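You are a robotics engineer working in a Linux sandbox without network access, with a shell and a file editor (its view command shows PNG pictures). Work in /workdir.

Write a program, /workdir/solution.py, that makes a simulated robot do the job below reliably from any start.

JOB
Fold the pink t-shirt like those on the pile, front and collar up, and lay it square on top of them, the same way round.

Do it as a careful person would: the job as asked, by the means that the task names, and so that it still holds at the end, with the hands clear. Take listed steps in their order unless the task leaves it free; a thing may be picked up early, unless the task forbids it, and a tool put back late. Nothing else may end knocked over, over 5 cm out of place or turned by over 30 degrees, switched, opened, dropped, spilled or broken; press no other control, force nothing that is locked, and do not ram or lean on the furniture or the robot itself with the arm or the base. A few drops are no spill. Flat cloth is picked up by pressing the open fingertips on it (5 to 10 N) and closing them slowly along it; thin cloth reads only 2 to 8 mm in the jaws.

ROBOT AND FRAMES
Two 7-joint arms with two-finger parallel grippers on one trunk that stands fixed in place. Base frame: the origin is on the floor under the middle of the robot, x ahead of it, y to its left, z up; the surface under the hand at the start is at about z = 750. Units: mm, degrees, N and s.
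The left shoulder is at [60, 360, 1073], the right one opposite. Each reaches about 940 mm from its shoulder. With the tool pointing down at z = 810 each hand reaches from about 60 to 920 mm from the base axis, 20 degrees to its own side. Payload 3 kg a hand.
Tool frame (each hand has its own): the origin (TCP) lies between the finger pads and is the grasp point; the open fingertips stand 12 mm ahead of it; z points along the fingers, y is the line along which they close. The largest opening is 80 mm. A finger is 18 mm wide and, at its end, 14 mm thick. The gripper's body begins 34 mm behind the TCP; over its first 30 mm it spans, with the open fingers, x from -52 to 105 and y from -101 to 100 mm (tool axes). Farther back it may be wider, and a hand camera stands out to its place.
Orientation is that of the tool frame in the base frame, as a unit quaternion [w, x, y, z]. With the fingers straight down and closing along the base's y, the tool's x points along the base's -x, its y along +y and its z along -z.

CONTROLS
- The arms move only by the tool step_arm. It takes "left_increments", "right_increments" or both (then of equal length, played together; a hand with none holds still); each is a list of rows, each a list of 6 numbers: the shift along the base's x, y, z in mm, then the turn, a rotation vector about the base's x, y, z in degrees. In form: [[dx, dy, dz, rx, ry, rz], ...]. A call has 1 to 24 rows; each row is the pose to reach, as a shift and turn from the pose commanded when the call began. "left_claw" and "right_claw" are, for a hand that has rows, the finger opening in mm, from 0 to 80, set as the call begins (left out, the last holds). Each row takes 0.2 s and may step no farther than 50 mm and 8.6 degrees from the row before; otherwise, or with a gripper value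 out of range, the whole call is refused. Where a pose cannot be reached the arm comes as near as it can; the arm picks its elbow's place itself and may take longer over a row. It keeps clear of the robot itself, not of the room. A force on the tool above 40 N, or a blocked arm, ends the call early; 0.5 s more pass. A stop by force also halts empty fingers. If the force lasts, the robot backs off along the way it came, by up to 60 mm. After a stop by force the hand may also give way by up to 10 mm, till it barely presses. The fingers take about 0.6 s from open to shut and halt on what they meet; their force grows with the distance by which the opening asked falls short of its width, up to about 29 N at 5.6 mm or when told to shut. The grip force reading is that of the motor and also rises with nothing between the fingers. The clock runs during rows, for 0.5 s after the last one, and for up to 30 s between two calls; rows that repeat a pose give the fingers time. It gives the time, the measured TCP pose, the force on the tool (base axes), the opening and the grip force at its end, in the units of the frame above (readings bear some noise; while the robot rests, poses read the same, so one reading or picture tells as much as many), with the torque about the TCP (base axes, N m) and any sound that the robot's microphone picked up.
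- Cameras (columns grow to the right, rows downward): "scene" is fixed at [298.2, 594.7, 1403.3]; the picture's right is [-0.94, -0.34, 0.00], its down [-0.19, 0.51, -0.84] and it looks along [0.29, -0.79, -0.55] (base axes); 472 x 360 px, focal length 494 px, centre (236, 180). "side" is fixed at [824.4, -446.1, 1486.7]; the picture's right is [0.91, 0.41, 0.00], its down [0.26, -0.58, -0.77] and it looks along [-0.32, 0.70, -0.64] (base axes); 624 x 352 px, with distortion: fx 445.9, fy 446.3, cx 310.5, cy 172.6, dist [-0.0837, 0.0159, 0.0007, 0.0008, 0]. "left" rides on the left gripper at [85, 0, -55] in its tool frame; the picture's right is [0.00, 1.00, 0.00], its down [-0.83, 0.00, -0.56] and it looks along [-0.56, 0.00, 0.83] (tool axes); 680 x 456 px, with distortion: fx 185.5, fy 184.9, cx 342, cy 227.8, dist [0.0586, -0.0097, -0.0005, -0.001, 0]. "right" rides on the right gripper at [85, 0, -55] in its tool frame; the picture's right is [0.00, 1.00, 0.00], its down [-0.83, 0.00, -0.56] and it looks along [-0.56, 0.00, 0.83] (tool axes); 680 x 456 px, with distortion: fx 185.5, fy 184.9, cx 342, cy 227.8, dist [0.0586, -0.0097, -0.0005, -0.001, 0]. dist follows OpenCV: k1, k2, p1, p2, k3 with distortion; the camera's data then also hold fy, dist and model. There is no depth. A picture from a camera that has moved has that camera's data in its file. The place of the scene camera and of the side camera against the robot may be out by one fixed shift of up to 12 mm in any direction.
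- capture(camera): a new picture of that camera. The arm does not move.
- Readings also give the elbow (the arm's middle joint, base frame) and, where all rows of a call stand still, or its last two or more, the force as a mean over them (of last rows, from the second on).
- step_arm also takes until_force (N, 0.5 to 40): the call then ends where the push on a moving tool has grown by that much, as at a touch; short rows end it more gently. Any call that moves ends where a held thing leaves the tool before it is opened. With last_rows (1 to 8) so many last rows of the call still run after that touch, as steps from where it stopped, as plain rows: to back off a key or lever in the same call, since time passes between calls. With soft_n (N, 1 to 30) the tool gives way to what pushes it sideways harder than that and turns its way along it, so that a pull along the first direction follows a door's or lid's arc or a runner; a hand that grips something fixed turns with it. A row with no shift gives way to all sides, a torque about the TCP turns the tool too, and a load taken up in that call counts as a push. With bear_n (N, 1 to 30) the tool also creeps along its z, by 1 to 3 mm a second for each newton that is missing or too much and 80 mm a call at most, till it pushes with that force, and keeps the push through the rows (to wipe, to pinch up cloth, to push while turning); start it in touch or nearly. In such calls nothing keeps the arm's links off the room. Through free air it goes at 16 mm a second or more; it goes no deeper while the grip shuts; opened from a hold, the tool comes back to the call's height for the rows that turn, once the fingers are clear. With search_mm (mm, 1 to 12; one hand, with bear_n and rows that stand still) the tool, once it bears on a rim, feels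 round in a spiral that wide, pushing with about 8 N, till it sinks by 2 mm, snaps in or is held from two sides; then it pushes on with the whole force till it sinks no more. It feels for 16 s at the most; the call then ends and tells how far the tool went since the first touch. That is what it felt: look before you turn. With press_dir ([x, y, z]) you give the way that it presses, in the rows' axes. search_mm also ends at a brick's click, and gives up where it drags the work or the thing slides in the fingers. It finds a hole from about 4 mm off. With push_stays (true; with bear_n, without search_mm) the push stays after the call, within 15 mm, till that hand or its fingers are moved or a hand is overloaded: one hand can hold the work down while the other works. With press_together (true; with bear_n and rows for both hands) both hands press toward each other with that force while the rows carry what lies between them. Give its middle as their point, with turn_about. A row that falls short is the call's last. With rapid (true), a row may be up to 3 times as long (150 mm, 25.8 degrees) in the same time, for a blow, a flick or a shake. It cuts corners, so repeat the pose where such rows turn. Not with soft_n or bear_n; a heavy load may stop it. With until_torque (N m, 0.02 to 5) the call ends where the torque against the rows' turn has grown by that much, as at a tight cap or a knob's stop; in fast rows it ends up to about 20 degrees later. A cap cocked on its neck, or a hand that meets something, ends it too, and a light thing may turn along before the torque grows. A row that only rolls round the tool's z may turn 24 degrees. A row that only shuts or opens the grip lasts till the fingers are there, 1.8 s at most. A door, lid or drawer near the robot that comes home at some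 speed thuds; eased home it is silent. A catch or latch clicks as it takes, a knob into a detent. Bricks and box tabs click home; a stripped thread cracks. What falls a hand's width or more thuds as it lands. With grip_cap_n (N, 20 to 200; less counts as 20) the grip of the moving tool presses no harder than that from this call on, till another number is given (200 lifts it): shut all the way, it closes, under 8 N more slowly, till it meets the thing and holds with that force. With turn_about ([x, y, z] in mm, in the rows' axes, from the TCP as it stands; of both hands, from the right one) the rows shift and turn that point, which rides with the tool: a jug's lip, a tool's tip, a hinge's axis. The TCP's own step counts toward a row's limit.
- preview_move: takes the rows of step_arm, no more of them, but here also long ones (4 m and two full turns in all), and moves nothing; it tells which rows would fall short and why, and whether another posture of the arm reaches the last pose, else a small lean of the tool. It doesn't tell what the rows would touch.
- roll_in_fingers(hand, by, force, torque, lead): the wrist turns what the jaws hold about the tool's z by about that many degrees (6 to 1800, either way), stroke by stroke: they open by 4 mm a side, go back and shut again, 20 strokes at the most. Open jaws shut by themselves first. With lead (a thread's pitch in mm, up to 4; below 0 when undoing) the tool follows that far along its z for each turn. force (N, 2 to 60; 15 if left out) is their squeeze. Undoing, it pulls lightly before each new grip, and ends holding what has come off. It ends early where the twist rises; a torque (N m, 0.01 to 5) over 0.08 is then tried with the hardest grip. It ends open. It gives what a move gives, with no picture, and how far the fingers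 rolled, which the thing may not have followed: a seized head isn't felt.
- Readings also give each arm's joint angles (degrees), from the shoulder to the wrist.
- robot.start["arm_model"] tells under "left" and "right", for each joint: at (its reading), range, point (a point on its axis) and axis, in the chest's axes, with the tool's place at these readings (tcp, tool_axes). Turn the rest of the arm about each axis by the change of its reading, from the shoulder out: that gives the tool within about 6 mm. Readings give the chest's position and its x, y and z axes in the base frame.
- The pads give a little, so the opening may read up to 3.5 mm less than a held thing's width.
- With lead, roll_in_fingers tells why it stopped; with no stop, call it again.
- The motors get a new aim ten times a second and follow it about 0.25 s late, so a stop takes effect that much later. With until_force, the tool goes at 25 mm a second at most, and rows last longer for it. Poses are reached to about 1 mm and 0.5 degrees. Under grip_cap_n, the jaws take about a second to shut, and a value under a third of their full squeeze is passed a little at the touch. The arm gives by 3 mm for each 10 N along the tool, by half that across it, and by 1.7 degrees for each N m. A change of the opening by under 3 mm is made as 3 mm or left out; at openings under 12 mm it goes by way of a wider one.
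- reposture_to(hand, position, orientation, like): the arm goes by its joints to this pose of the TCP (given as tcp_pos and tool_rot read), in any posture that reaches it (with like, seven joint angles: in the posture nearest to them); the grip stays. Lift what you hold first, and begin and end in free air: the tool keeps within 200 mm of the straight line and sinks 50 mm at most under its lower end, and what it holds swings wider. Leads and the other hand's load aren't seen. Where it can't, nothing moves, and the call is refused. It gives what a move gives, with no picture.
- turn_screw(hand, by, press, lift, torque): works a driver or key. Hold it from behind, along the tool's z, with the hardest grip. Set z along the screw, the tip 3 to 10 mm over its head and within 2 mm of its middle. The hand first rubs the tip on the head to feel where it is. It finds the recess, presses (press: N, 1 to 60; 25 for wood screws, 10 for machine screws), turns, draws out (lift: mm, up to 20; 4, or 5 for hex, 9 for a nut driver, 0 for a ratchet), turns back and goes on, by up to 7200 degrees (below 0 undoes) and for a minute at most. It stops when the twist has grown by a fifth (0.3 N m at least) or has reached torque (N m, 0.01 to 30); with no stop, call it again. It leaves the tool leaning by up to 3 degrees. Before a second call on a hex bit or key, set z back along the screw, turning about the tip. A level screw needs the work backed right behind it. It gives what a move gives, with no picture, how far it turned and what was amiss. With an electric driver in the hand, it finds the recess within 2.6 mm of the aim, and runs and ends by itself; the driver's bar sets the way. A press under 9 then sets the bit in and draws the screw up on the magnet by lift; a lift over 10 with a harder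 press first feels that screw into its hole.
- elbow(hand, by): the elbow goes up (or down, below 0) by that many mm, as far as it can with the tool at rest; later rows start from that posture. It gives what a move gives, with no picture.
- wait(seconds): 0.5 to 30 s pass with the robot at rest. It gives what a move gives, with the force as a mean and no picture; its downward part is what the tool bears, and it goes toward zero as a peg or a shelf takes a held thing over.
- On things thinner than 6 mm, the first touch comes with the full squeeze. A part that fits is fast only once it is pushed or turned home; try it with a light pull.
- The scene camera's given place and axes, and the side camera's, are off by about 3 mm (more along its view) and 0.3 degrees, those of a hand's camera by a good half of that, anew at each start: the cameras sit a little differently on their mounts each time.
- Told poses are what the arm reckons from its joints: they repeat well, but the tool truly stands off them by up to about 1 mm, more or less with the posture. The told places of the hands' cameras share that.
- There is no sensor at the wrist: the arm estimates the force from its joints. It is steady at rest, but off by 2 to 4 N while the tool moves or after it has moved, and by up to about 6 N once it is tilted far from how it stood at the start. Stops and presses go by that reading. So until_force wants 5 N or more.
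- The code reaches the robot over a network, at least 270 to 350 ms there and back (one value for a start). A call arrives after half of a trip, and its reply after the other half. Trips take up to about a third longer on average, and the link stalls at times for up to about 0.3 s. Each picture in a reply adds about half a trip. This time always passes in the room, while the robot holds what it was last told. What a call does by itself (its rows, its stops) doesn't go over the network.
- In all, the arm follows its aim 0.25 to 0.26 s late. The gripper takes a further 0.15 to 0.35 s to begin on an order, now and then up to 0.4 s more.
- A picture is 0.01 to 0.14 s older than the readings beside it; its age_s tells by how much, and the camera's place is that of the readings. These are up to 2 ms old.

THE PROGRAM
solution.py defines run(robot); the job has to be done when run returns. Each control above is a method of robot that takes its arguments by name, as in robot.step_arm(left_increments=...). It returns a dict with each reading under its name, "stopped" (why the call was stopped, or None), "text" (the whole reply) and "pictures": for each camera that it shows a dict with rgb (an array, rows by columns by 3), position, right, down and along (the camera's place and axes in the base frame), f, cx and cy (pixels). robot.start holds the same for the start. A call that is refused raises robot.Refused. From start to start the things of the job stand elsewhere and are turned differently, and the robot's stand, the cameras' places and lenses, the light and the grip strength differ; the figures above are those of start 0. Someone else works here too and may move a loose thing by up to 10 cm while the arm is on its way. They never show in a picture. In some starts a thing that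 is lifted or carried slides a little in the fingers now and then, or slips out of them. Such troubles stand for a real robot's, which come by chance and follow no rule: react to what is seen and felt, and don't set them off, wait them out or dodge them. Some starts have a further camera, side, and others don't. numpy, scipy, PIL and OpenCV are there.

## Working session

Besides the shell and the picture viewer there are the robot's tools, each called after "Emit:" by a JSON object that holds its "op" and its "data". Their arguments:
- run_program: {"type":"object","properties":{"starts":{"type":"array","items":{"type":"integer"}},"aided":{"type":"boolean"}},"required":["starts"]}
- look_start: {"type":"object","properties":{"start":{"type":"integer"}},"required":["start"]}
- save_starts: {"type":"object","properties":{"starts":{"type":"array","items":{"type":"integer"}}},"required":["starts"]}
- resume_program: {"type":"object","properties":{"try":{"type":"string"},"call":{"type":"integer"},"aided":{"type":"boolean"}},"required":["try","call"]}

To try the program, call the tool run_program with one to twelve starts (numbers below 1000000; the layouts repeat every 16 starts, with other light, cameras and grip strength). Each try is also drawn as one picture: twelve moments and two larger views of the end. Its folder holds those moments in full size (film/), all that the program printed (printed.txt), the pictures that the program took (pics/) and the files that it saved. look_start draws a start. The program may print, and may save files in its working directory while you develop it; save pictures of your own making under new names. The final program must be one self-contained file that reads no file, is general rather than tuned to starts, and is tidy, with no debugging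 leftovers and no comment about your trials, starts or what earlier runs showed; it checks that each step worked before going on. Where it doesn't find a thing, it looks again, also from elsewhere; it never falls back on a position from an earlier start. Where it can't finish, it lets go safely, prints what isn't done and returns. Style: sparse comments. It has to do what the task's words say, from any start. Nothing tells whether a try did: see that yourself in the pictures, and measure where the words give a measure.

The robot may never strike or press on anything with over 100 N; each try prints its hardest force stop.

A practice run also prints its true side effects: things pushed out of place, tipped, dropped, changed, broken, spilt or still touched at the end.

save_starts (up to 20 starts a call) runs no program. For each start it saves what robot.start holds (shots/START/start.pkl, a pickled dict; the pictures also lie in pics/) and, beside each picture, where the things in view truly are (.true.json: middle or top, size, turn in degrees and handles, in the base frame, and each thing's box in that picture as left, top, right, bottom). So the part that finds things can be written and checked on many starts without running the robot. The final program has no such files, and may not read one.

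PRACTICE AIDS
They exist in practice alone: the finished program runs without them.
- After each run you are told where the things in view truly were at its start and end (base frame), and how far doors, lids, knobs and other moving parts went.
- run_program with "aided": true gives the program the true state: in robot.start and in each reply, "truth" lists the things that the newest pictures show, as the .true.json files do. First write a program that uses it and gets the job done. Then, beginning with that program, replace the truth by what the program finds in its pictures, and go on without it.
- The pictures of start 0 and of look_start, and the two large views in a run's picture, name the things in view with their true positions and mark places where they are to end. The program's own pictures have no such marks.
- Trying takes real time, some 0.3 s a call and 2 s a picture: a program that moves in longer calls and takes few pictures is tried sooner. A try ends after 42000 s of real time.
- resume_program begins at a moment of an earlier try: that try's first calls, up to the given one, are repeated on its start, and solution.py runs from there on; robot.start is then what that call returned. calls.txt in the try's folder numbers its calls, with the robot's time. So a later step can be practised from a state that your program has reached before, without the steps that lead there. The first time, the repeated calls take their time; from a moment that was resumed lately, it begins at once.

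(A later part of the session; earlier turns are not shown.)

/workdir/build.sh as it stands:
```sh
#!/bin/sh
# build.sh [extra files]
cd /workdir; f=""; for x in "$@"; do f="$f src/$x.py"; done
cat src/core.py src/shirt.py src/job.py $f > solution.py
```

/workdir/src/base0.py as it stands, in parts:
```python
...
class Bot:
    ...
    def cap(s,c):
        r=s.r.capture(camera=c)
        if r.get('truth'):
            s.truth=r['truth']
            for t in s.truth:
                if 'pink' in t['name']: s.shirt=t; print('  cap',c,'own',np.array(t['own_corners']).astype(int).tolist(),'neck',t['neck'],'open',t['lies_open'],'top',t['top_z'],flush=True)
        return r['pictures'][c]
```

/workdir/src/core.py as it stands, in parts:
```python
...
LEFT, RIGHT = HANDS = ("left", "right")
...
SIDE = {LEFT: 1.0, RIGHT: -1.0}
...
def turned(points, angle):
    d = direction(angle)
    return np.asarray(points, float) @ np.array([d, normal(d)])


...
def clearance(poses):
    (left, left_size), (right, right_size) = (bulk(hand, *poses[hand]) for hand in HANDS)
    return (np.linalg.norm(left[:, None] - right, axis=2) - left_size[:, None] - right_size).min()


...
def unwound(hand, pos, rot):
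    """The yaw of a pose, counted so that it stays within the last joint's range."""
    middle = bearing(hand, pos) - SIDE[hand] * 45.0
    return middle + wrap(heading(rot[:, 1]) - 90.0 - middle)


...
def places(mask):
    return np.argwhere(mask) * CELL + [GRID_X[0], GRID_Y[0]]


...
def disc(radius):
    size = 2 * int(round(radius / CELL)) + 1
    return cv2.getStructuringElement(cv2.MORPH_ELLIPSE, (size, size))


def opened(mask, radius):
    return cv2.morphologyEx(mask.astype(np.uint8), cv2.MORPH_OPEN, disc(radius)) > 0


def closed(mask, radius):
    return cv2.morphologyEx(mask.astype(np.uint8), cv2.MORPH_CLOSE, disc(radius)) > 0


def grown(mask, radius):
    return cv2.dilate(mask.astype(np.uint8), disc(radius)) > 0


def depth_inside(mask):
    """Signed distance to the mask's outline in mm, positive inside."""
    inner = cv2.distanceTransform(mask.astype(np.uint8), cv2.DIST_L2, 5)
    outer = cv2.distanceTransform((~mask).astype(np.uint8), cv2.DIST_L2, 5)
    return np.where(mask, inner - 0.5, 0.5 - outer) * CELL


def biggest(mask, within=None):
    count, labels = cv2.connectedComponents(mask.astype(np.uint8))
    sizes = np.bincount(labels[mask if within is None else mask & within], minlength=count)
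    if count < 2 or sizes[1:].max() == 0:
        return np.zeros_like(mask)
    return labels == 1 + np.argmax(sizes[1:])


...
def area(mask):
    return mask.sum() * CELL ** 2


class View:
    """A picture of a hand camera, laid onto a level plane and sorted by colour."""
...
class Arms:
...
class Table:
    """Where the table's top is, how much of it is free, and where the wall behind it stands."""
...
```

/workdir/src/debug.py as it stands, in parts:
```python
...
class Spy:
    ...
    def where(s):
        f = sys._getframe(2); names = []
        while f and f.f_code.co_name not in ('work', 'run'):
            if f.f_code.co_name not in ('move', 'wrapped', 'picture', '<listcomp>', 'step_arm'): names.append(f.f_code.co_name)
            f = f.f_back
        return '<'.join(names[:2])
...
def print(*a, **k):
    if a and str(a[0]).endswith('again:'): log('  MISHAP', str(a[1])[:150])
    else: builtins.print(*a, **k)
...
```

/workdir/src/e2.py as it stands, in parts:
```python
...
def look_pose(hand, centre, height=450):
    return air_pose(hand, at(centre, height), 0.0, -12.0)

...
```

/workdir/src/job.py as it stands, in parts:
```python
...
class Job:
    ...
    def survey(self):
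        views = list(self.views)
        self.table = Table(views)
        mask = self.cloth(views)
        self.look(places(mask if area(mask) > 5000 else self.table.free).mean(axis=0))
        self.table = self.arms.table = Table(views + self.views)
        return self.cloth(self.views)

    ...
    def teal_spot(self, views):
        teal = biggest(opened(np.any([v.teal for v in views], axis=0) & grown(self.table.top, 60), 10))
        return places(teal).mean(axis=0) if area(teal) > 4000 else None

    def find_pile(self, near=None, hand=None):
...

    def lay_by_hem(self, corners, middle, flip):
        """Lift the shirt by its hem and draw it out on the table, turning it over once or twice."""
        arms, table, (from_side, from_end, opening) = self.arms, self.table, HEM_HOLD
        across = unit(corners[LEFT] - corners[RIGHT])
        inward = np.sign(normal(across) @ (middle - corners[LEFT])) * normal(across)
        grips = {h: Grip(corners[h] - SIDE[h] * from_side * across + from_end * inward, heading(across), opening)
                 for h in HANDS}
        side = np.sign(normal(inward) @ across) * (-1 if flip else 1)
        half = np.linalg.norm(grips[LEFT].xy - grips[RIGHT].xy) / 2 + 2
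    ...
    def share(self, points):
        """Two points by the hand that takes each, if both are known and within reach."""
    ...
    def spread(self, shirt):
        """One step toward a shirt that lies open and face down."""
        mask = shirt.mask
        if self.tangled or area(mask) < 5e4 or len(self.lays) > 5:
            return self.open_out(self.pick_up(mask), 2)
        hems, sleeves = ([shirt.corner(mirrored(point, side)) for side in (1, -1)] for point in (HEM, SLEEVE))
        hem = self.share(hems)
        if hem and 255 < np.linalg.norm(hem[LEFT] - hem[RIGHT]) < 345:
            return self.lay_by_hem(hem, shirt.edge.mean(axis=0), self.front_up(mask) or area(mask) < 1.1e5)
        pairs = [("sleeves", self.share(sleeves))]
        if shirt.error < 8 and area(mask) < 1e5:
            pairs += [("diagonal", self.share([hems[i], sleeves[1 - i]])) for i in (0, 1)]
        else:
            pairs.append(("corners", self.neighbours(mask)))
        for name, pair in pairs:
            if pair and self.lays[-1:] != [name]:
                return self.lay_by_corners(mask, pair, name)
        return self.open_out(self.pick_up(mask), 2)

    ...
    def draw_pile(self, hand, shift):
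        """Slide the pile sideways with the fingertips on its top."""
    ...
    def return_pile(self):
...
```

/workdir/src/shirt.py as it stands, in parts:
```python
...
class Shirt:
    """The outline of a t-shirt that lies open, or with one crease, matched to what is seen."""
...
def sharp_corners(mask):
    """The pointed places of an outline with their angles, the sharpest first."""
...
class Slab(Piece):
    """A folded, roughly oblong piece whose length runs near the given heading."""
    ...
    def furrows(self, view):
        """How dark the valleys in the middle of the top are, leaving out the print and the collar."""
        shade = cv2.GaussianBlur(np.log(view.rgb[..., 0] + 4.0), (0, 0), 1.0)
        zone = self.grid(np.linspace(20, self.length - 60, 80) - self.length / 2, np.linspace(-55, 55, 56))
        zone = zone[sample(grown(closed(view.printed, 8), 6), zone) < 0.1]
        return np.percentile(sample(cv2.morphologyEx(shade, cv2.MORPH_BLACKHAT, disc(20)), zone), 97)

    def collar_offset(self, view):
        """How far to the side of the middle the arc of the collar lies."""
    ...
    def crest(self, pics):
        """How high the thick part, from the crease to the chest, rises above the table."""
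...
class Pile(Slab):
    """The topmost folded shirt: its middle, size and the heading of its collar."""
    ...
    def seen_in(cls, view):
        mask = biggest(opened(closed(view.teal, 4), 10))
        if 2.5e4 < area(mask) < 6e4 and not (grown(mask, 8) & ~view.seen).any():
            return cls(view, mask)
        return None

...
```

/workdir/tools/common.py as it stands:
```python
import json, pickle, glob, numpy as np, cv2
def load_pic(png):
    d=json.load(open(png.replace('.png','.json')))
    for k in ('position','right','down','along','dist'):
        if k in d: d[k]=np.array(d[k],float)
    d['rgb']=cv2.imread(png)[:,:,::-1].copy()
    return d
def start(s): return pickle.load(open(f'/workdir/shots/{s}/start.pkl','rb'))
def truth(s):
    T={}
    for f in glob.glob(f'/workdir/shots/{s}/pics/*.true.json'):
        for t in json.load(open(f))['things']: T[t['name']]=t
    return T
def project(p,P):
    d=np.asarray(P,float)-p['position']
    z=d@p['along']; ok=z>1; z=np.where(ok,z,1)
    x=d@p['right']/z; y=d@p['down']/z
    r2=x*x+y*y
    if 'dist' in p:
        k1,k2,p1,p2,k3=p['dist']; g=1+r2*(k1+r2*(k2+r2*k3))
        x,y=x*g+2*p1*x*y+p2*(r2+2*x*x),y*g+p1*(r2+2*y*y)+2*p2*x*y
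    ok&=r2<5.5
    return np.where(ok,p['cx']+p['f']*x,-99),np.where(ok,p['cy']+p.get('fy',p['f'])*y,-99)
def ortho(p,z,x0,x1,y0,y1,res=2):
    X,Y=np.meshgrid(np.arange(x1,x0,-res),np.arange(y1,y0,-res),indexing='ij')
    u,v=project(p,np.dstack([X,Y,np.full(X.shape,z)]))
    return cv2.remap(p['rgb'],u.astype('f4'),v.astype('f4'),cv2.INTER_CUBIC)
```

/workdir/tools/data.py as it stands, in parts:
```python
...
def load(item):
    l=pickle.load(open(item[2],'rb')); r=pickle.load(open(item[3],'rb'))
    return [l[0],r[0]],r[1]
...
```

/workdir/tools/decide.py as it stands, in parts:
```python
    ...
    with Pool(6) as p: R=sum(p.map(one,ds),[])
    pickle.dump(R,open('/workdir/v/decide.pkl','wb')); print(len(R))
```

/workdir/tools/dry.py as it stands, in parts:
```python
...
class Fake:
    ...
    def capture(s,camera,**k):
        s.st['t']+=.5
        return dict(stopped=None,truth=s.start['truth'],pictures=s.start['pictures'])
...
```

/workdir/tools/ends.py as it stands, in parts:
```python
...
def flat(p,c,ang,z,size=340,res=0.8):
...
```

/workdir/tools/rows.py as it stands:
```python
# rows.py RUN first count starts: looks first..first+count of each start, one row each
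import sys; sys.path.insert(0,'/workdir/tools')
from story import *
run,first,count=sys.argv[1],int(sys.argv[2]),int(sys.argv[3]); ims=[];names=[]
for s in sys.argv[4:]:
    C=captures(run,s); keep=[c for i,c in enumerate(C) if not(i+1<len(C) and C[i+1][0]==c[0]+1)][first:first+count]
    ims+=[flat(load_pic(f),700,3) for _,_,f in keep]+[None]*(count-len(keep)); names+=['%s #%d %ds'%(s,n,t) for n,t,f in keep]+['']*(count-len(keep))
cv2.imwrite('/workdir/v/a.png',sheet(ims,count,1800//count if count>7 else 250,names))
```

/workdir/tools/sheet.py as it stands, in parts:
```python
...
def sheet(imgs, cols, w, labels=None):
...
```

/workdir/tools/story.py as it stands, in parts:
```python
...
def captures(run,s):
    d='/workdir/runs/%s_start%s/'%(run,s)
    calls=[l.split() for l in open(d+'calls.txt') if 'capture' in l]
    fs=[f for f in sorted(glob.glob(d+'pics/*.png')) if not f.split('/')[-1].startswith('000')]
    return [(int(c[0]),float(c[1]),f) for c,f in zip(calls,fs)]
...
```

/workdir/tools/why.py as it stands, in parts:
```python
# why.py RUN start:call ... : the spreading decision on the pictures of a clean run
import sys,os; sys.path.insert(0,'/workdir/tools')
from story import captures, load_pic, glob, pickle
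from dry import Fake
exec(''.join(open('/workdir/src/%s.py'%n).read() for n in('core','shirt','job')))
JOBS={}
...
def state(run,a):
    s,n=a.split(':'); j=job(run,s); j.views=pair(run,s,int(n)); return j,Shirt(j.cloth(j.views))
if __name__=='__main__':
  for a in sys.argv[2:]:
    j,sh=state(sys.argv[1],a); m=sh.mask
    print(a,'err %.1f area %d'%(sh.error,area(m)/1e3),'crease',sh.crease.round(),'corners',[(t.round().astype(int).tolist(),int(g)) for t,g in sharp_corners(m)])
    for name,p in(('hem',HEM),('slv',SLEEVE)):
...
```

```bash
cd /workdir; cat > tools/choices.py <<'E'
# choices.py: what spread() would do on all cached states, and what its corners truly are
import sys,pickle,collections; sys.path.insert(0,'/workdir/tools')
exec(''.join(open('/workdir/src/%s.py'%n).read() for n in('core','shirt','job')))
R=pickle.load(open('/workdir/v/decide.pkl','rb'))
def make(r):
    sh=Shirt.__new__(Shirt); sh.__dict__=r['shirt']; t=Table.__new__(Table); t.__dict__=r['table']
    j=Job.__new__(Job); j.table=t; j.tangled=False; j.lays=[]; j.front_up=lambda m:r['front']; j.tries=0
    j.open_out=lambda *a:('open',None); j.pick_up=lambda m:None
    j.lay_by_hem=lambda c,*a:('hem',c); j.lay_by_corners=lambda m,p,n:(n,p)
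    return j,sh
def ident(r,p):
    d=np.linalg.norm(np.array(r['truth']['own_corners'])[:,:2]-p,axis=1); i=d.argmin()
    return 'HhSs'[i] if d[i]<50 else '?'
def kind(r,pair):
    k=''.join(sorted(ident(r,p) for p in pair))
    return {'Hh':'HEM','Ss':'SLV','HS':'side','hs':'side','Hs':'diag','Sh':'diag'}.get(k,k.upper())
def name(r): return '%s:%d'%(r['run'].split('/')[-1].replace('_start','/'),r['n'])
if __name__=='__main__':
  C=collections.Counter()
  for r in R:
    j,sh=make(r)
    if 'lay_by_hem' in r['prev'] or 'fold' in r['prev'] or 'stretch' not in r['prev']: continue
    act,p=j.spread(sh); k=kind(r,p.values()) if p else ''
    C[act,k]+=1
    if act in('open','corners','diagonal'):
        print(name(r),act,k,'err %.1f area %d'%(sh.error,area(sh.mask)/1e3),' '.join('%s%d'%(ident(r,t),g) for t,g in sharp_corners(sh.mask)),
              '|',' '.join('%s:%d'%(kind(r,(a,b)),np.linalg.norm(a-b)) for (a,_),(b,_) in itertools.combinations(sharp_corners(sh.mask),2) if j.share([a,b]) and np.linalg.norm(a-b)>235))
  print(sorted(C.items()))
E
python tools/choices.py
```

```text
020/144:23 diagonal side err 4.9 area 77 H46 ?88 S102 ?108 s117 | ?H:513 side:511 diag:305 ??:467 ?S:380 ?S:467 SLV:314 ?S:278
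020/145:31 open  err 46.2 area 49 H51 ?80 ?98 ?106 | ?H:474 ?H:444 ??:447 ??:406
020/146:122 open  err 6.9 area 69 H44 S80 ?95 s111 | side:487 diag:277 ?S:450 SLV:393 ?S:235
020/148:24 corners diag err 11.0 area 67 H50 ?87 S100 ?104 h115 | ?H:505 side:508 ??:463 ?H:380 ?S:472 diag:341
020/148:32 open  err 42.1 area 56 H77 s87 ?88 | ?H:477 ?S:373
020/148:50 open  err 6.9 area 87 H75 S75 s96 | side:482 SLV:470
020/148:69 open  err 4.4 area 93 H49 S73 s100 H117 | diag:310 diag:291
020/149:31 open  err 51.5 area 43 s64 S100 s111 | SLV:419
020/150:22 diagonal side err 5.8 area 74 h53 s104 ?106 | side:498 ?H:496
020/150:112 corners SLV err 9.0 area 60 s80 h84 S100 | side:439 SLV:359
020/151:24 corners HEM err 14.9 area 61 h44 H99 h104 s106 | HEM:294 side:514 diag:324 side:469
020/152:22 diagonal side err 7.4 area 71 H59 ?109 h110 | ?H:489 ?H:370
020/153:22 corners HEM err 51.7 area 54 h53 H105 s110 h112 | HEM:275 side:484 diag:302 side:438
020/153:53 open  err 43.6 area 48 s50 s74 S86 h92 ?112 ?113 | SLV:445 ?S:280 ?S:370 SLV:414 ?S:271 ?S:334 ?S:248
020/156:23 diagonal side err 5.1 area 69 H73 ?81 h113 S115 | ?H:432 HEM:282 side:409 ?H:376 diag:284
020/156:31 diagonal side err 7.6 area 66 H47 S99 s105 ?109 ?111 | side:500 diag:295 ?H:486 SLV:326 ?S:454 ?S:270 ?S:357 ??:438
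021/160:23 diagonal side err 6.3 area 78 H46 ?87 S104 ?112 s114 | ?H:516 side:524 diag:288 ??:483 ?S:398 ?S:486 SLV:354 ?S:241
021/162:29 diagonal side err 6.4 area 76 h72 s105 H113 | side:506 diag:313
021/164:23 diagonal side err 6.4 area 76 H44 ?92 S103 ?106 h107 | ?H:503 side:512 ??:475 ?H:391 ?S:476 diag:337
021/164:39 corners ?S err 31.0 area 61 H48 S86 H88 ?106 s108 | side:484 SLV:377 ?H:469 ?S:339
021/164:47 open  err 47.4 area 55 H59 S63 s83 | side:478 SLV:378
021/164:98 corners diag err 44.9 area 56 ?77 S97 h116 ?117 | ?H:417 diag:322 ?H:414
021/168:22 diagonal side err 6.3 area 73 H44 ?78 ?101 S101 h112 | ?H:499 side:506 ??:450 ?H:392 ?S:459 diag:346
021/169:22 corners ?H err 41.8 area 54 h62 ?92 H101 s112 | ?H:487 side:477 ?H:354 diag:314
021/173:23 diagonal side err 4.2 area 77 h67 ?104 H106 s115 | ?H:490 side:499 ?H:389 diag:318
023/180:23 open  err 7.6 area 76 H50 ?92 S107 ?109 | ??:458 ?S:470
023/180:79 open  err 4.7 area 82 S49 H58 s97 | diag:296
023/181:24 corners diag err 48.7 area 53 s45 h75 s79 H111 | side:501 diag:328 side:459 diag:305
023/181:45 corners diag err 48.9 area 57 s57 S69 H104 s114 | SLV:502 diag:310 SLV:466 diag:265
023/184:24 corners diag err 8.6 area 65 H84 S102 h107 ?110 | side:405 ?H:414 diag:319 ?H:400
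023/184:39 corners diag err 8.5 area 60 H92 s92 h99 S101 | diag:386 side:393 side:406 diag:345
023/184:48 open  err 42.8 area 49 H84 s86 S101 | diag:380 side:364
023/184:72 corners HEM err 52.3 area 52 S43 H57 S96 h105 | side:475 HEM:261 diag:308
023/189:22 corners side err 52.8 area 54 S58 s60 H102 | SLV:486 side:278 diag:318
023/190:23 corners diag err 44.5 area 51 h54 s75 H100 h112 | side:498 HEM:281 diag:334 side:467 HEM:235
[(('corners', '?H'), 1), (('corners', '?S'), 1), (('corners', 'HEM'), 3), (('corners', 'SLV'), 1), (('corners', 'diag'), 7), (('corners', 'side'), 1), (('diagonal', 'side'), 10), (('hem', 'HEM'), 36), (('open', ''), 11), (('sleeves', '?H'), 2), (('sleeves', 'SLV'), 35)]
```

```bash
cd /workdir; cat > tools/meet.py <<'E'
import sys; sys.path.insert(0,'/workdir/tools')
import why; from why import *
j,sh=state('025','201:154')
j.arms.pose={h:j.look_pose(h,np.array([620,-250])+[15,SIDE[h]*180]) for h in HANDS}
old=Arms.move
def mv(s,legs,jaws=None,stride=47.0,**k):
    rows=s.rows(legs,stride); print([int(clearance(r)) for r in rows]); print({h:(rows[-1][h][0].round(),round(unwound(h,*rows[-1][h])),rows[-1][h][1][:,2].round(2)) for h in HANDS}); raise SystemExit
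Arms.move=mv
j.spread(sh)
E
python tools/meet.py; grep -n -B2 -A2 -i "force" runs/025_start194/calls.txt | head; python tools/story.py 025 194 >/dev/null; awk '{d=$2-p; p=$2; printf "%s:%s(%.1f) ",$1,substr($4,1,1),d}' runs/025_start194/calls.txt
```

```text
[108, 54, 7, 30, 17, -8, -16, -12, 9, -1, -4, -8, 0, 0, 0, 0, 0]
{'left': (array([785., -67., 764.]), -164, array([ 0.45,  0.13, -0.88])), 'right': (array([ 557., -130.,  762.]), 16, array([ 0.,  0., -1.]))}
1:s(2.0) 2:c(0.3) 3:c(0.6) 4:s(2.0) 5:c(0.4) 6:s(2.8) 7:s(5.9) 8:s(6.5) 9:s(1.4) 10:c(0.4) 11:s(2.7) 12:s(2.5) 13:s(7.0) 14:s(1.7) 15:c(0.4) 16:s(2.5) 17:s(1.1) 18:s(5.9) 19:s(3.4) 20:s(3.3) 21:s(3.6) 22:s(3.9) 23:c(0.4) 24:c(0.6) 25:s(2.8) 26:s(1.0) 27:s(5.8) 28:s(3.7) 29:s(2.9) 30:s(2.9) 31:s(3.2) 32:c(0.3) 33:c(0.6) 34:s(3.5) 35:s(1.1) 36:s(1.1) 37:s(1.5) 38:s(1.0) 39:s(3.1) 40:s(3.5) 41:s(3.7) 42:s(3.8) 43:c(0.4) 44:c(0.6) 45:s(3.4) 46:s(3.1) 47:s(4.0) 48:s(3.9) 49:s(3.7) 50:c(0.4) 51:c(0.5) 52:s(3.7) 53:s(2.3) 54:s(2.8) 55:s(4.1) 56:c(0.4) 57:c(0.6) 58:s(2.6) 59:s(1.5) 60:s(2.8) 61:s(3.7) 62:c(0.4) 63:c(0.5) 64:s(2.6) 65:s(5.9) 66:s(2.5) 67:s(2.9) 68:c(0.3) 69:c(0.5) 70:s(3.3) 71:s(1.0) 72:s(2.9) 73:s(4.3) 74:s(8.1) 75:c(0.4) 76:c(0.6) 77:s(2.4) 78:c(0.3) 79:s(3.2) 80:s(3.3) 81:s(5.9) 82:s(4.5) 83:s(8.1) 84:s(4.0) 85:s(1.6) 86:c(0.4) 87:s(1.4) 88:c(0.4) 89:s(2.0) 90:c(0.4) 
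```

```bash
cd /workdir; cat tools/reflaw.py; cat > tools/finals.py <<'E'
# finals.py: cache (name, pile, view picture, stereo pair) of every inspection
import sys,re,os; sys.path.insert(0,'/workdir/tools')
from story import captures, load_pic, glob, pickle
exec(''.join(open('/workdir/src/%s.py'%n).read() for n in('core','shirt','job')))
out=[]
for d in sorted(glob.glob('/workdir/runs/02[135-9]_*')+glob.glob('/workdir/runs/03*')):
    run,s=d.split('/')[-1].split('_start'); C=captures(run,s); pile=None
    for i,(n,t,f) in enumerate(C):
        if i+1<len(C) and C[i+1][0]==n+1 or i and C[i-1][0]==n-1: continue
        p=load_pic(f)
        if abs(p['position'][2]-1140)>70: continue
        q=None
        try: q=Pile.seen_in(View(p,32))
        except Mishap: pass
        if q: pile=q; continue
        if pile is None: continue
        v=View(p,54)
        if area(v.pink&pile.mask)>2e4 and area(v.printed&grown(pile.mask,10))>500 and t>120 and not(out and out[-1]['d']==d and t-out[-1]['t']<30):
            two=[load_pic(c[2]) for c in C[i+1:i+3] if c[1]-t<6]
            out.append(dict(name='%s/%s:%d'%(run,s,n),d=d,t=t,pile={k:v for k,v in pile.__dict__.items()},pic=p,pair=two))
pickle.dump(out,open('/workdir/v/finals.pkl','wb')); print([o['name'] for o in out])
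E
time python tools/finals.py
```

```text
# replays the inspection of a run through the current flaws()
import sys,re,glob,pickle
exec(''.join(open('/workdir/src/%s.py'%n).read() for n in('core','shirt','job')))
for d in sorted(glob.glob('/workdir/runs/%s_*'%sys.argv[1])):
    L=open(d+'/log.txt').read().split('\n'); ns=[]; prev=''; P=None
    for l in L:
        m=re.match(r'#(\d+) (\S+)',l)
        if m and m[2]=='cap':
            f=glob.glob(d+'/cap%03d_*.pkl'%int(m[1]))[0]
            if 'find_pile' in prev: P=f
            if 'flaws' in prev: ns.append(f)
        elif m: prev=m[2]
    if len(ns)<3: continue
    pics=[pickle.load(open(f,'rb'))[0] for f in ns[-3:]]
    j=Job.__new__(Job); j.pile=Pile.seen_in(View(pickle.load(open(P,'rb'))[0],Pile.RIM_HEIGHT)); j.table=Table.__new__(Table); j.table.top=drawn(j.pile.corners())
    out=[]
    for t in(100,400):
        it=iter(pics); j.arms=type('A',(),dict(time=t,picture=lambda s,h:next(it)))(); j.move=lambda *a,**k:None
        j.view_from_above=lambda xy,h,hand:View(next(it),h); out.append(j.flaws(RIGHT))
    print(d[-3:],*out)
['025/192:71', '025/193:169', '025/194:86', '025/195:76', '025/196:91', '025/197:77', '025/198:67', '025/199:59', '025/200:160', '025/201:119', '025/202:60', '025/203:67']
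real	0m7.747s
user	0m8.197s
sys	0m0.513s
```

```bash
cd /workdir; ls runs/023_start178 | head -8; ls runs/023_start178/pics | head -5; python - <<'E'
import re
s=open('/workdir/tools/story.py').read()
s=s.replace("""    calls=[l.split()""","""    if glob.glob(d+'cap*.pkl'):
        T={int(l.split()[0]):float(l.split()[1]) for l in open(d+'calls.txt') if l[0].isdigit()}
        return [(n,T.get(n,0),f) for f in sorted(glob.glob(d+'cap*.pkl')) for n in [int(f.split('/cap')[-1][:3])]]
    calls=[l.split()""")
open('/workdir/tools/story.py','w').write(s)
s=open('/workdir/tools/common.py').read()
s=s.replace("def load_pic(png):\n","def load_pic(png):\n    if png.endswith('.pkl'): return pickle.load(open(png,'rb'))[0]\n")
open('/workdir/tools/common.py','w').write(s)
E
sed -i 's/02\[135-9\]/02[0135-9]/' tools/finals.py; time python tools/finals.py
```

```text
calls.txt
cap002_left.pkl
cap003_right.pkl
cap005_right.pkl
cap010_left.pkl
cap015_right.pkl
cap021_right.pkl
cap029_left.pkl
['020/144:80', '020/145:102', '020/146:70', '020/149:109', '020/150:81', '020/151:85', '020/152:88', '020/156:95', '020/157:55', '020/159:79', '021/160:82', '021/161:111', '021/162:86', '021/165:75', '021/166:72', '021/168:83', '021/169:84', '021/173:79', '021/175:67', '023/176:76', '023/178:80', '023/179:96', '023/181:102', '023/183:65', '023/186:66', '023/187:120', '023/189:87', '023/190:99', '023/191:57', '025/192:71', '025/193:169', '025/194:86', '025/195:76', '025/196:91', '025/197:77', '025/198:67', '025/199:59', '025/200:160', '025/201:119', '025/202:60', '025/203:67']ls: cannot access 'runs/023_start178/pics': No such file or directory

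real	0m29.048s
user	0m30.733s
sys	0m2.098s
```

```bash
cd /workdir; cat > tools/shares.py <<'E'
import sys,pickle; sys.path.insert(0,'/workdir/tools')
from ends import flat, sheet
exec(''.join(open('/workdir/src/%s.py'%n).read() for n in('core','shirt','job')))
ims=[];names=[]
for o in pickle.load(open('/workdir/v/finals.pkl','rb')):
    pile=Pile.__new__(Pile); pile.__dict__=o['pile']; v=View(o['pic'],54)
    m=biggest(closed(opened(v.pink&~v.wood,3),4),pile.mask); p=Slab(m,pile.angle)
    pr=biggest(closed(v.printed&m,8)); P=turned(places(pr)-p.centre,-p.angle)
    w=np.ptp(np.percentile(P[:,1],[.5,99.5])); r=depth_inside(pr).max()
    sh=cv2.GaussianBlur(np.log(v.rgb[...,0]+4.0),(0,0),0.7); inner=depth_inside(pr)>5
    lev=np.median(sh[inner]); flat_=np.where(inner,np.minimum(sh,lev),lev).astype(np.float32)
    bh=cv2.morphologyEx(flat_,cv2.MORPH_BLACKHAT,disc(10))
    print(o['name'],'fur %.2f col %3d crest %3s | print w %d r %d area %d bh %.2f'%(p.furrows(v),p.collar_offset(v),int(p.crest(o['pair'])-40) if len(o['pair'])==2 else '',w,r,area(pr),np.percentile(bh[inner],97)),'size',(p.size-pile.size).round(),'fill %.2f over %d'%(p.fill,p.overhang))
    ims.append(flat(o['pic'],pile.centre,pile.angle,804,290,1.3)); names.append(o['name'])
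cv2.imwrite('/workdir/v/a.png',sheet(ims,9,200,names))
E
python tools/shares.py
```

```text
020/144:80 fur 0.18 col  18 crest  64 | print w 62 r 25 area 2892 bh 0.38 size [-18.   8.] fill 0.91 over 5
020/145:102 fur 0.35 col -34 crest  67 | print w 63 r 19 area 2380 bh 0.22 size [-20.  15.] fill 0.89 over 4
020/146:70 fur 0.07 col  -2 crest  64 | print w 63 r 14 area 3372 bh 0.16 size [-2. 21.] fill 0.94 over 9
020/149:109 fur 0.49 col  40 crest  64 | print w 39 r 11 area 864 bh 0.16 size [-28.  28.] fill 0.84 over 5
020/150:81 fur 0.07 col   4 crest  49 | print w 69 r 31 area 4216 bh 0.11 size [-9.  2.] fill 0.97 over 9
020/151:85 fur 0.12 col  22 crest  46 | print w 70 r 30 area 4128 bh 0.19 size [ 1. 24.] fill 0.90 over 7
020/152:88 fur 0.11 col  16 crest  58 | print w 67 r 30 area 4028 bh 0.16 size [-8. -2.] fill 0.98 over 15
020/156:95 fur 0.10 col  -2 crest  49 | print w 69 r 31 area 4092 bh 0.20 size [-2. 21.] fill 0.95 over 7
020/157:55 fur 0.15 col   2 crest  43 | print w 70 r 30 area 4096 bh 0.15 size [-13.  10.] fill 0.98 over 6
020/159:79 fur 0.20 col   0 crest  55 | print w 68 r 26 area 3244 bh 0.41 size [-15.  -2.] fill 0.92 over 7
021/160:82 fur 0.25 col  -4 crest  58 | print w 65 r 14 area 3348 bh 0.40 size [-6. -3.] fill 0.93 over 6
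021/161:111 fur 0.24 col -30 crest  61 | print w 64 r 29 area 3944 bh 0.19 size [ -2. -11.] fill 0.94 over 9
021/162:86 fur 0.08 col  12 crest  52 | print w 65 r 32 area 4424 bh 0.08 size [-2. -7.] fill 0.95 over 10
021/165:75 fur 0.33 col  -6 crest  61 | print w 41 r 17 area 1968 bh 0.20 size [-12.  -2.] fill 0.91 over 7
021/166:72 fur 0.12 col  12 crest  46 | print w 67 r 32 area 4448 bh 0.12 size [-2. -0.] fill 0.96 over 4
021/168:83 fur 0.16 col -10 crest  64 | print w 64 r 29 area 3800 bh 0.19 size [  7. -10.] fill 0.92 over 8
021/169:84 fur 0.13 col   6 crest  52 | print w 67 r 32 area 4492 bh 0.15 size [-1. -1.] fill 0.95 over 8
021/173:79 fur 0.11 col   2 crest  64 | print w 64 r 27 area 3484 bh 0.21 size [ -7. -16.] fill 0.98 over 8
021/175:67 fur 0.10 col   4 crest  46 | print w 66 r 33 area 4288 bh 0.18 size [-3. -0.] fill 0.96 over 6
023/176:76 fur 0.05 col  -4 crest  40 | print w 68 r 31 area 4160 bh 0.08 size [-0.  0.] fill 0.96 over 4
023/178:80 fur 0.08 col   4 crest  49 | print w 72 r 35 area 4792 bh 0.10 size [-1.  3.] fill 0.95 over 8
023/179:96 fur 0.08 col  -6 crest  40 | print w 68 r 33 area 4556 bh 0.10 size [  2. -10.] fill 0.93 over 6
023/181:102 fur 0.08 col   2 crest  40 | print w 69 r 33 area 4476 bh 0.10 size [-2.  3.] fill 0.97 over 4
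023/183:65 fur 0.06 col   0 crest  34 | print w 73 r 35 area 4892 bh 0.04 size [-2. -6.] fill 0.95 over 4
023/186:66 fur 0.08 col -10 crest  37 | print w 69 r 32 area 4296 bh 0.11 size [ 0. 13.] fill 0.96 over 5
023/187:120 fur 0.06 col  14 crest  37 | print w 71 r 33 area 4512 bh 0.08 size [ 7. -2.] fill 0.94 over 5
023/189:87 fur 0.04 col -18 crest  46 | print w 70 r 32 area 4368 bh 0.07 size [-6. 10.] fill 0.96 over 5
023/190:99 fur 0.18 col   6 crest  43 | print w 64 r 28 area 3812 bh 0.16 size [-6.  3.] fill 0.93 over 6
023/191:57 fur 0.14 col  -2 crest  40 | print w 70 r 30 area 4136 bh 0.07 size [-1. -5.] fill 0.92 over 6
025/192:71 fur 0.05 col -12 crest  37 | print w 69 r 33 area 4580 bh 0.07 size [  1. -10.] fill 0.96 over 6
025/193:169 fur 0.09 col  26 crest  43 | print w 71 r 34 area 4656 bh 0.11 size [-2.  5.] fill 0.95 over 9
025/194:86 fur 0.07 col  12 crest  46 | print w 70 r 33 area 4564 bh 0.09 size [-1.  7.] fill 0.96 over 6
025/195:76 fur 0.08 col  22 crest  37 | print w 64 r 17 area 3516 bh 0.05 size [-11.  -6.] fill 0.98 over 8
025/196:91 fur 0.17 col   6 crest  43 | print w 67 r 32 area 4220 bh 0.09 size [ -1. -11.] fill 0.97 over 12
025/197:77 fur 0.05 col  16 crest  37 | print w 67 r 32 area 4424 bh 0.05 size [-4. -5.] fill 0.96 over 6
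025/198:67 fur 0.09 col   8 crest  40 | print w 70 r 32 area 4436 bh 0.04 size [-2. -9.] fill 0.97 over 6
025/199:59 fur 0.15 col   0 crest  40 | print w 69 r 27 area 3976 bh 0.10 size [-5.  4.] fill 0.98 over 5
025/200:160 fur 0.11 col -26 crest  52 | print w 72 r 34 area 4732 bh 0.11 size [-12.  -2.] fill 0.94 over 3
025/201:119 fur 0.20 col  -8 crest  46 | print w 69 r 32 area 4504 bh 0.07 size [-4. 10.] fill 0.91 over 4
025/202:60 fur 0.16 col  10 crest  37 | print w 68 r 33 area 4516 bh 0.05 size [-3. -8.] fill 0.97 over 5
025/203:67 fur 0.06 col   0 crest  37 | print w 69 r 33 area 4448 bh 0.09 size [ -4. -17.] fill 0.94 over 10
```

View /workdir/v/a.png

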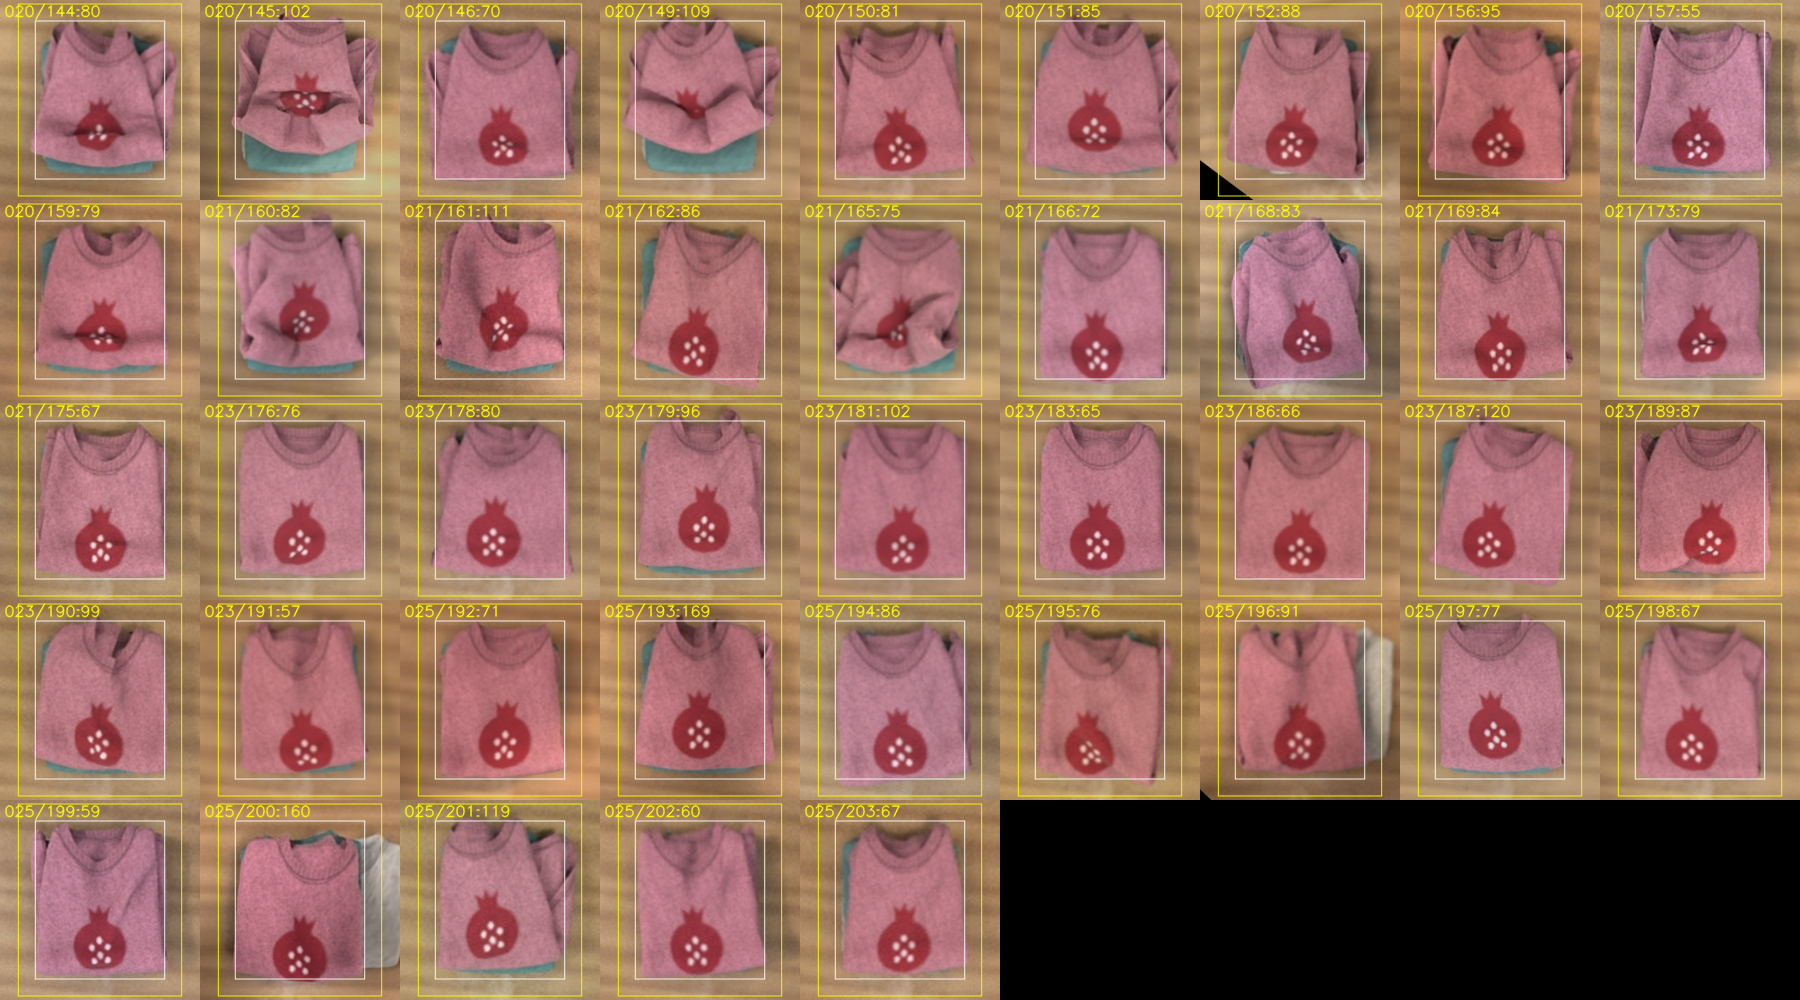

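```bash
cd /workdir
grep -h -E "before|dragged|pushed|cream" runs/018_start*/log.txt runs/019_start*/log.txt | cut -c1-200 | head -30; python - <<'E'
import json,glob
for f in glob.glob('/workdir/shots/8/pics/*.true.json'):
    for t in json.load(open(f))['things']:
        if 'folded' in t['name']: print(t)
    break
E
python - <<'E'
import sys; sys.path.insert(0,'/workdir/tools')
from ends import *; from story import captures
ims=[];names=[]
for s,c in(('196',(958,-53)),('200',(887,-124))):
    for n,t,f in captures('025',s):
        if (s=='196' and n in(5,85,91,105,110,112)) or (s=='200' and n>=145):
            ims.append(flat(load_pic(f),np.array(c)+100*np.array([-.72,.69]),46,780,600,2)); names.append('%s #%d'%(s,n))
cv2.imwrite('/workdir/v/a.png',sheet(ims,6,300,names))
E
```

```text
before left [('teal ', [958.0, -53.0, 781.0], -44.0, 0), ('cream', [962.0, -43.0, 760.0], -46.0, 0)]
before right [('teal ', [958.0, -53.0, 781.0], -44.0, 0), ('cream', [962.0, -43.0, 760.0], -46.0, 0)]
    s.find_pile(); piles(s, 'dragged')
before left [('teal ', [887.0, -124.0, 781.0], -44.0, 0), ('cream', [891.0, -114.0, 760.0], -46.0, 0)]
before right [('teal ', [887.0, -124.0, 781.0], -44.0, 0), ('cream', [891.0, -114.0, 760.0], -46.0, 0)]
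dragged left [('teal ', [810.0, -55.0, 781.0], -46.0, 0), ('cream', [817.0, -47.0, 760.0], -49.0, 0)]
dragged right [('teal ', [810.0, -55.0, 781.0], -46.0, 0), ('cream', [817.0, -47.0, 760.0], -49.0, 0)]
pushed left [('teal ', [880.0, -116.0, 781.0], -45.0, 0), ('cream', [883.0, -105.0, 760.0], -46.0, 0)]
pushed right [('teal ', [880.0, -116.0, 781.0], -45.0, 0), ('cream', [883.0, -105.0, 760.0], -46.0, 0)]
before left [('teal ', [958.0, -53.0, 781.0], -44.0, 0), ('cream', [962.0, -43.0, 760.0], -46.0, 0)]
before right [('teal ', [958.0, -53.0, 781.0], -44.0, 0), ('cream', [962.0, -43.0, 760.0], -46.0, 0)]
    s.find_pile(); piles(s, 'dragged')
before left [('teal ', [958.0, -53.0, 781.0], -44.0, 0), ('cream', [962.0, -43.0, 760.0], -46.0, 0)]
before right [('teal ', [958.0, -53.0, 781.0], -44.0, 0), ('cream', [962.0, -43.0, 760.0], -46.0, 0)]
    s.find_pile(); piles(s, 'dragged')
before [('teal ', [958.0, -53.0, 781.0], -44.0, 0), ('teal ', [958.0, -53.0, 781.0], -44.0, 0)]
dragged [('teal ', [891.0, 11.0, 781.0], -44.0, 0), ('teal ', [891.0, 11.0, 781.0], -44.0, 0)]
pushed [('teal ', [956.0, -47.0, 781.0], -46.0, 0), ('teal ', [956.0, -47.0, 781.0], -46.0, 0)]
before [('teal ', [887.0, -124.0, 781.0], -44.0, 0), ('teal ', [887.0, -124.0, 781.0], -44.0, 0)]
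dragged [('teal ', [824.0, -62.0, 781.0], -47.0, 0), ('teal ', [824.0, -62.0, 781.0], -47.0, 0)]
pushed [('teal ', [884.0, -123.0, 781.0], -50.0, 0), ('teal ', [884.0, -123.0, 781.0], -50.0, 0)]
before [('teal ', [958.0, -53.0, 781.0], -44.0, 0), ('teal ', [958.0, -53.0, 781.0], -44.0, 0)]
dragged [('teal ', [891.0, 10.0, 781.0], -46.0, 0), ('teal ', [891.0, 10.0, 781.0], -46.0, 0)]
pushed [('teal ', [958.0, -48.0, 781.0], -46.0, 0), ('teal ', [958.0, -48.0, 781.0], -46.0, 0)]
before [('teal ', [887.0, -124.0, 781.0], -44.0, 0), ('teal ', [887.0, -124.0, 781.0], -44.0, 0)]
dragged [('teal ', [825.0, -63.0, 781.0], -48.0, 0), ('teal ', [825.0, -63.0, 781.0], -48.0, 0)]
pushed [('teal ', [883.0, -120.0, 781.0], -48.0, 0), ('teal ', [883.0, -120.0, 781.0], -48.0, 0)]
{'name': 'folded teal t-shirt', 'centre': [887.0, -124.0, 781.0], 'size': [189.0, 229.0, 21.0], 'yaw': -44.0, 'tilt': 0, 'foot_top_z': [771.0, 792.0], 'box': [295, 132, 383, 170]}
{'name': 'folded cream t-shirt', 'centre': [891.0, -114.0, 760.0], 'size': [189.0, 229.0, 21.0], 'yaw': -46.0, 'tilt': 0, 'foot_top_z': [748.0, 772.0], 'box': [292, 146, 378, 179]}
```

View /workdir/v/a.png

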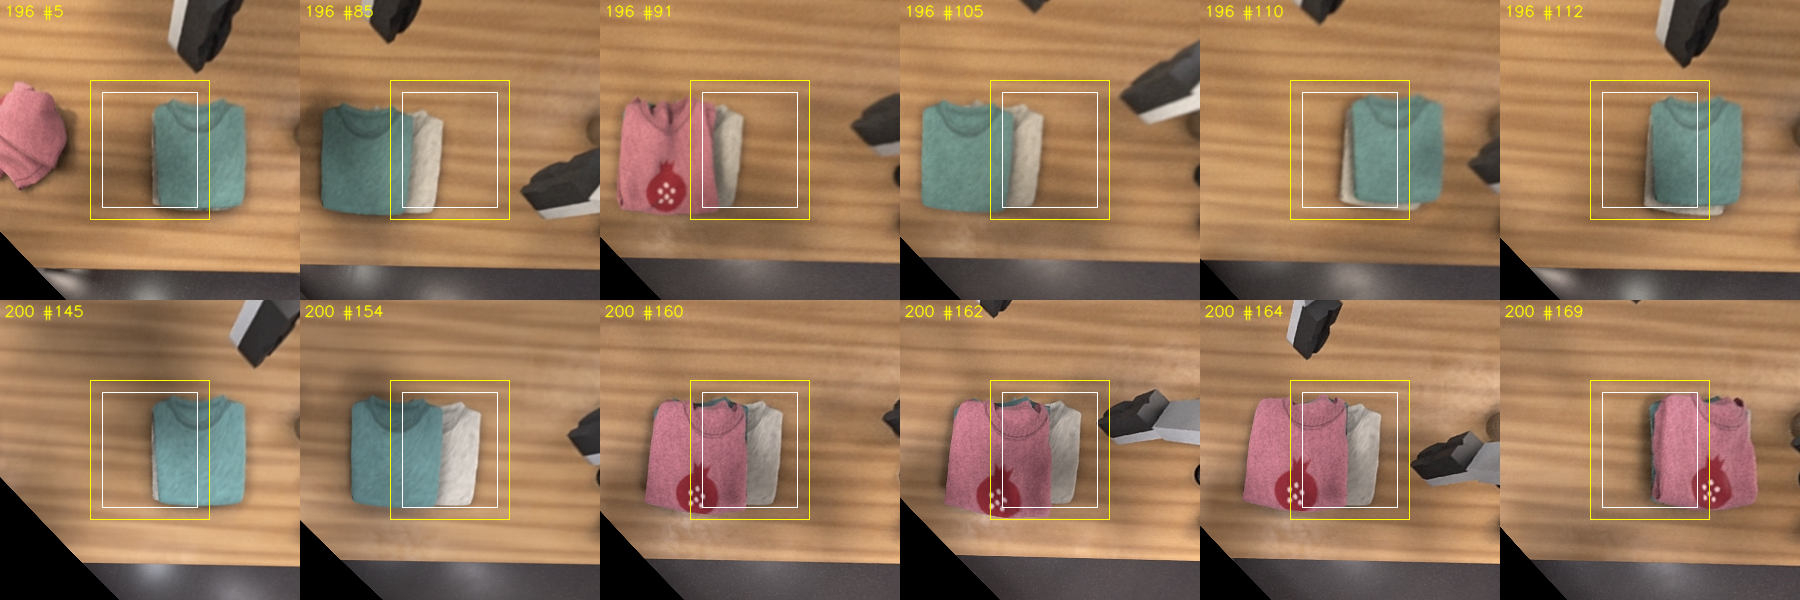

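```bash
cd /workdir; cat src/var1.py; cat > src/shear.py <<'E'

def piles(s, tag):
    T = {t['name'][7:11]: t for r in (s.arms.robot.capture(camera=c) for c in HANDS) for t in r['truth'] if 'folded' in t['name']}
    f = lambda t: (turned(np.array(t['centre'][:2]) - [887, -124], -46).round().tolist(), t['yaw'] + 44)
    builtins.print(tag, {k: f(t) for k, t in T.items()})
def setup(spy):
    k = START // 16; force, stride = [4, 8, 14, 22][k % 4], [6, 14, 30][k // 4]
    mv = Arms.move
    def move(s, legs, *a, **o):
        if 'bear_n' in o: o['bear_n'] = force; legs = [legs[0] + 3 * (force > 10), (legs[1][0], stride)]
        return mv(s, legs, *a, **o)
    Arms.move = move
    def work(s):
        builtins.print('force', force, 'stride', stride)
        s.survey(); s.find_pile(s.teal_spot(s.views))
        try: s.draw_pile(RIGHT, 195.0)
        except Mishap as m: builtins.print(m)
        piles(s, 'dragged')
        s.return_pile(); piles(s, 'pushed')
    Job.work = work; spy.cap = 90
E
./build.sh debug shear; python -c "import solution"
```

```text
def variant(): pass
```

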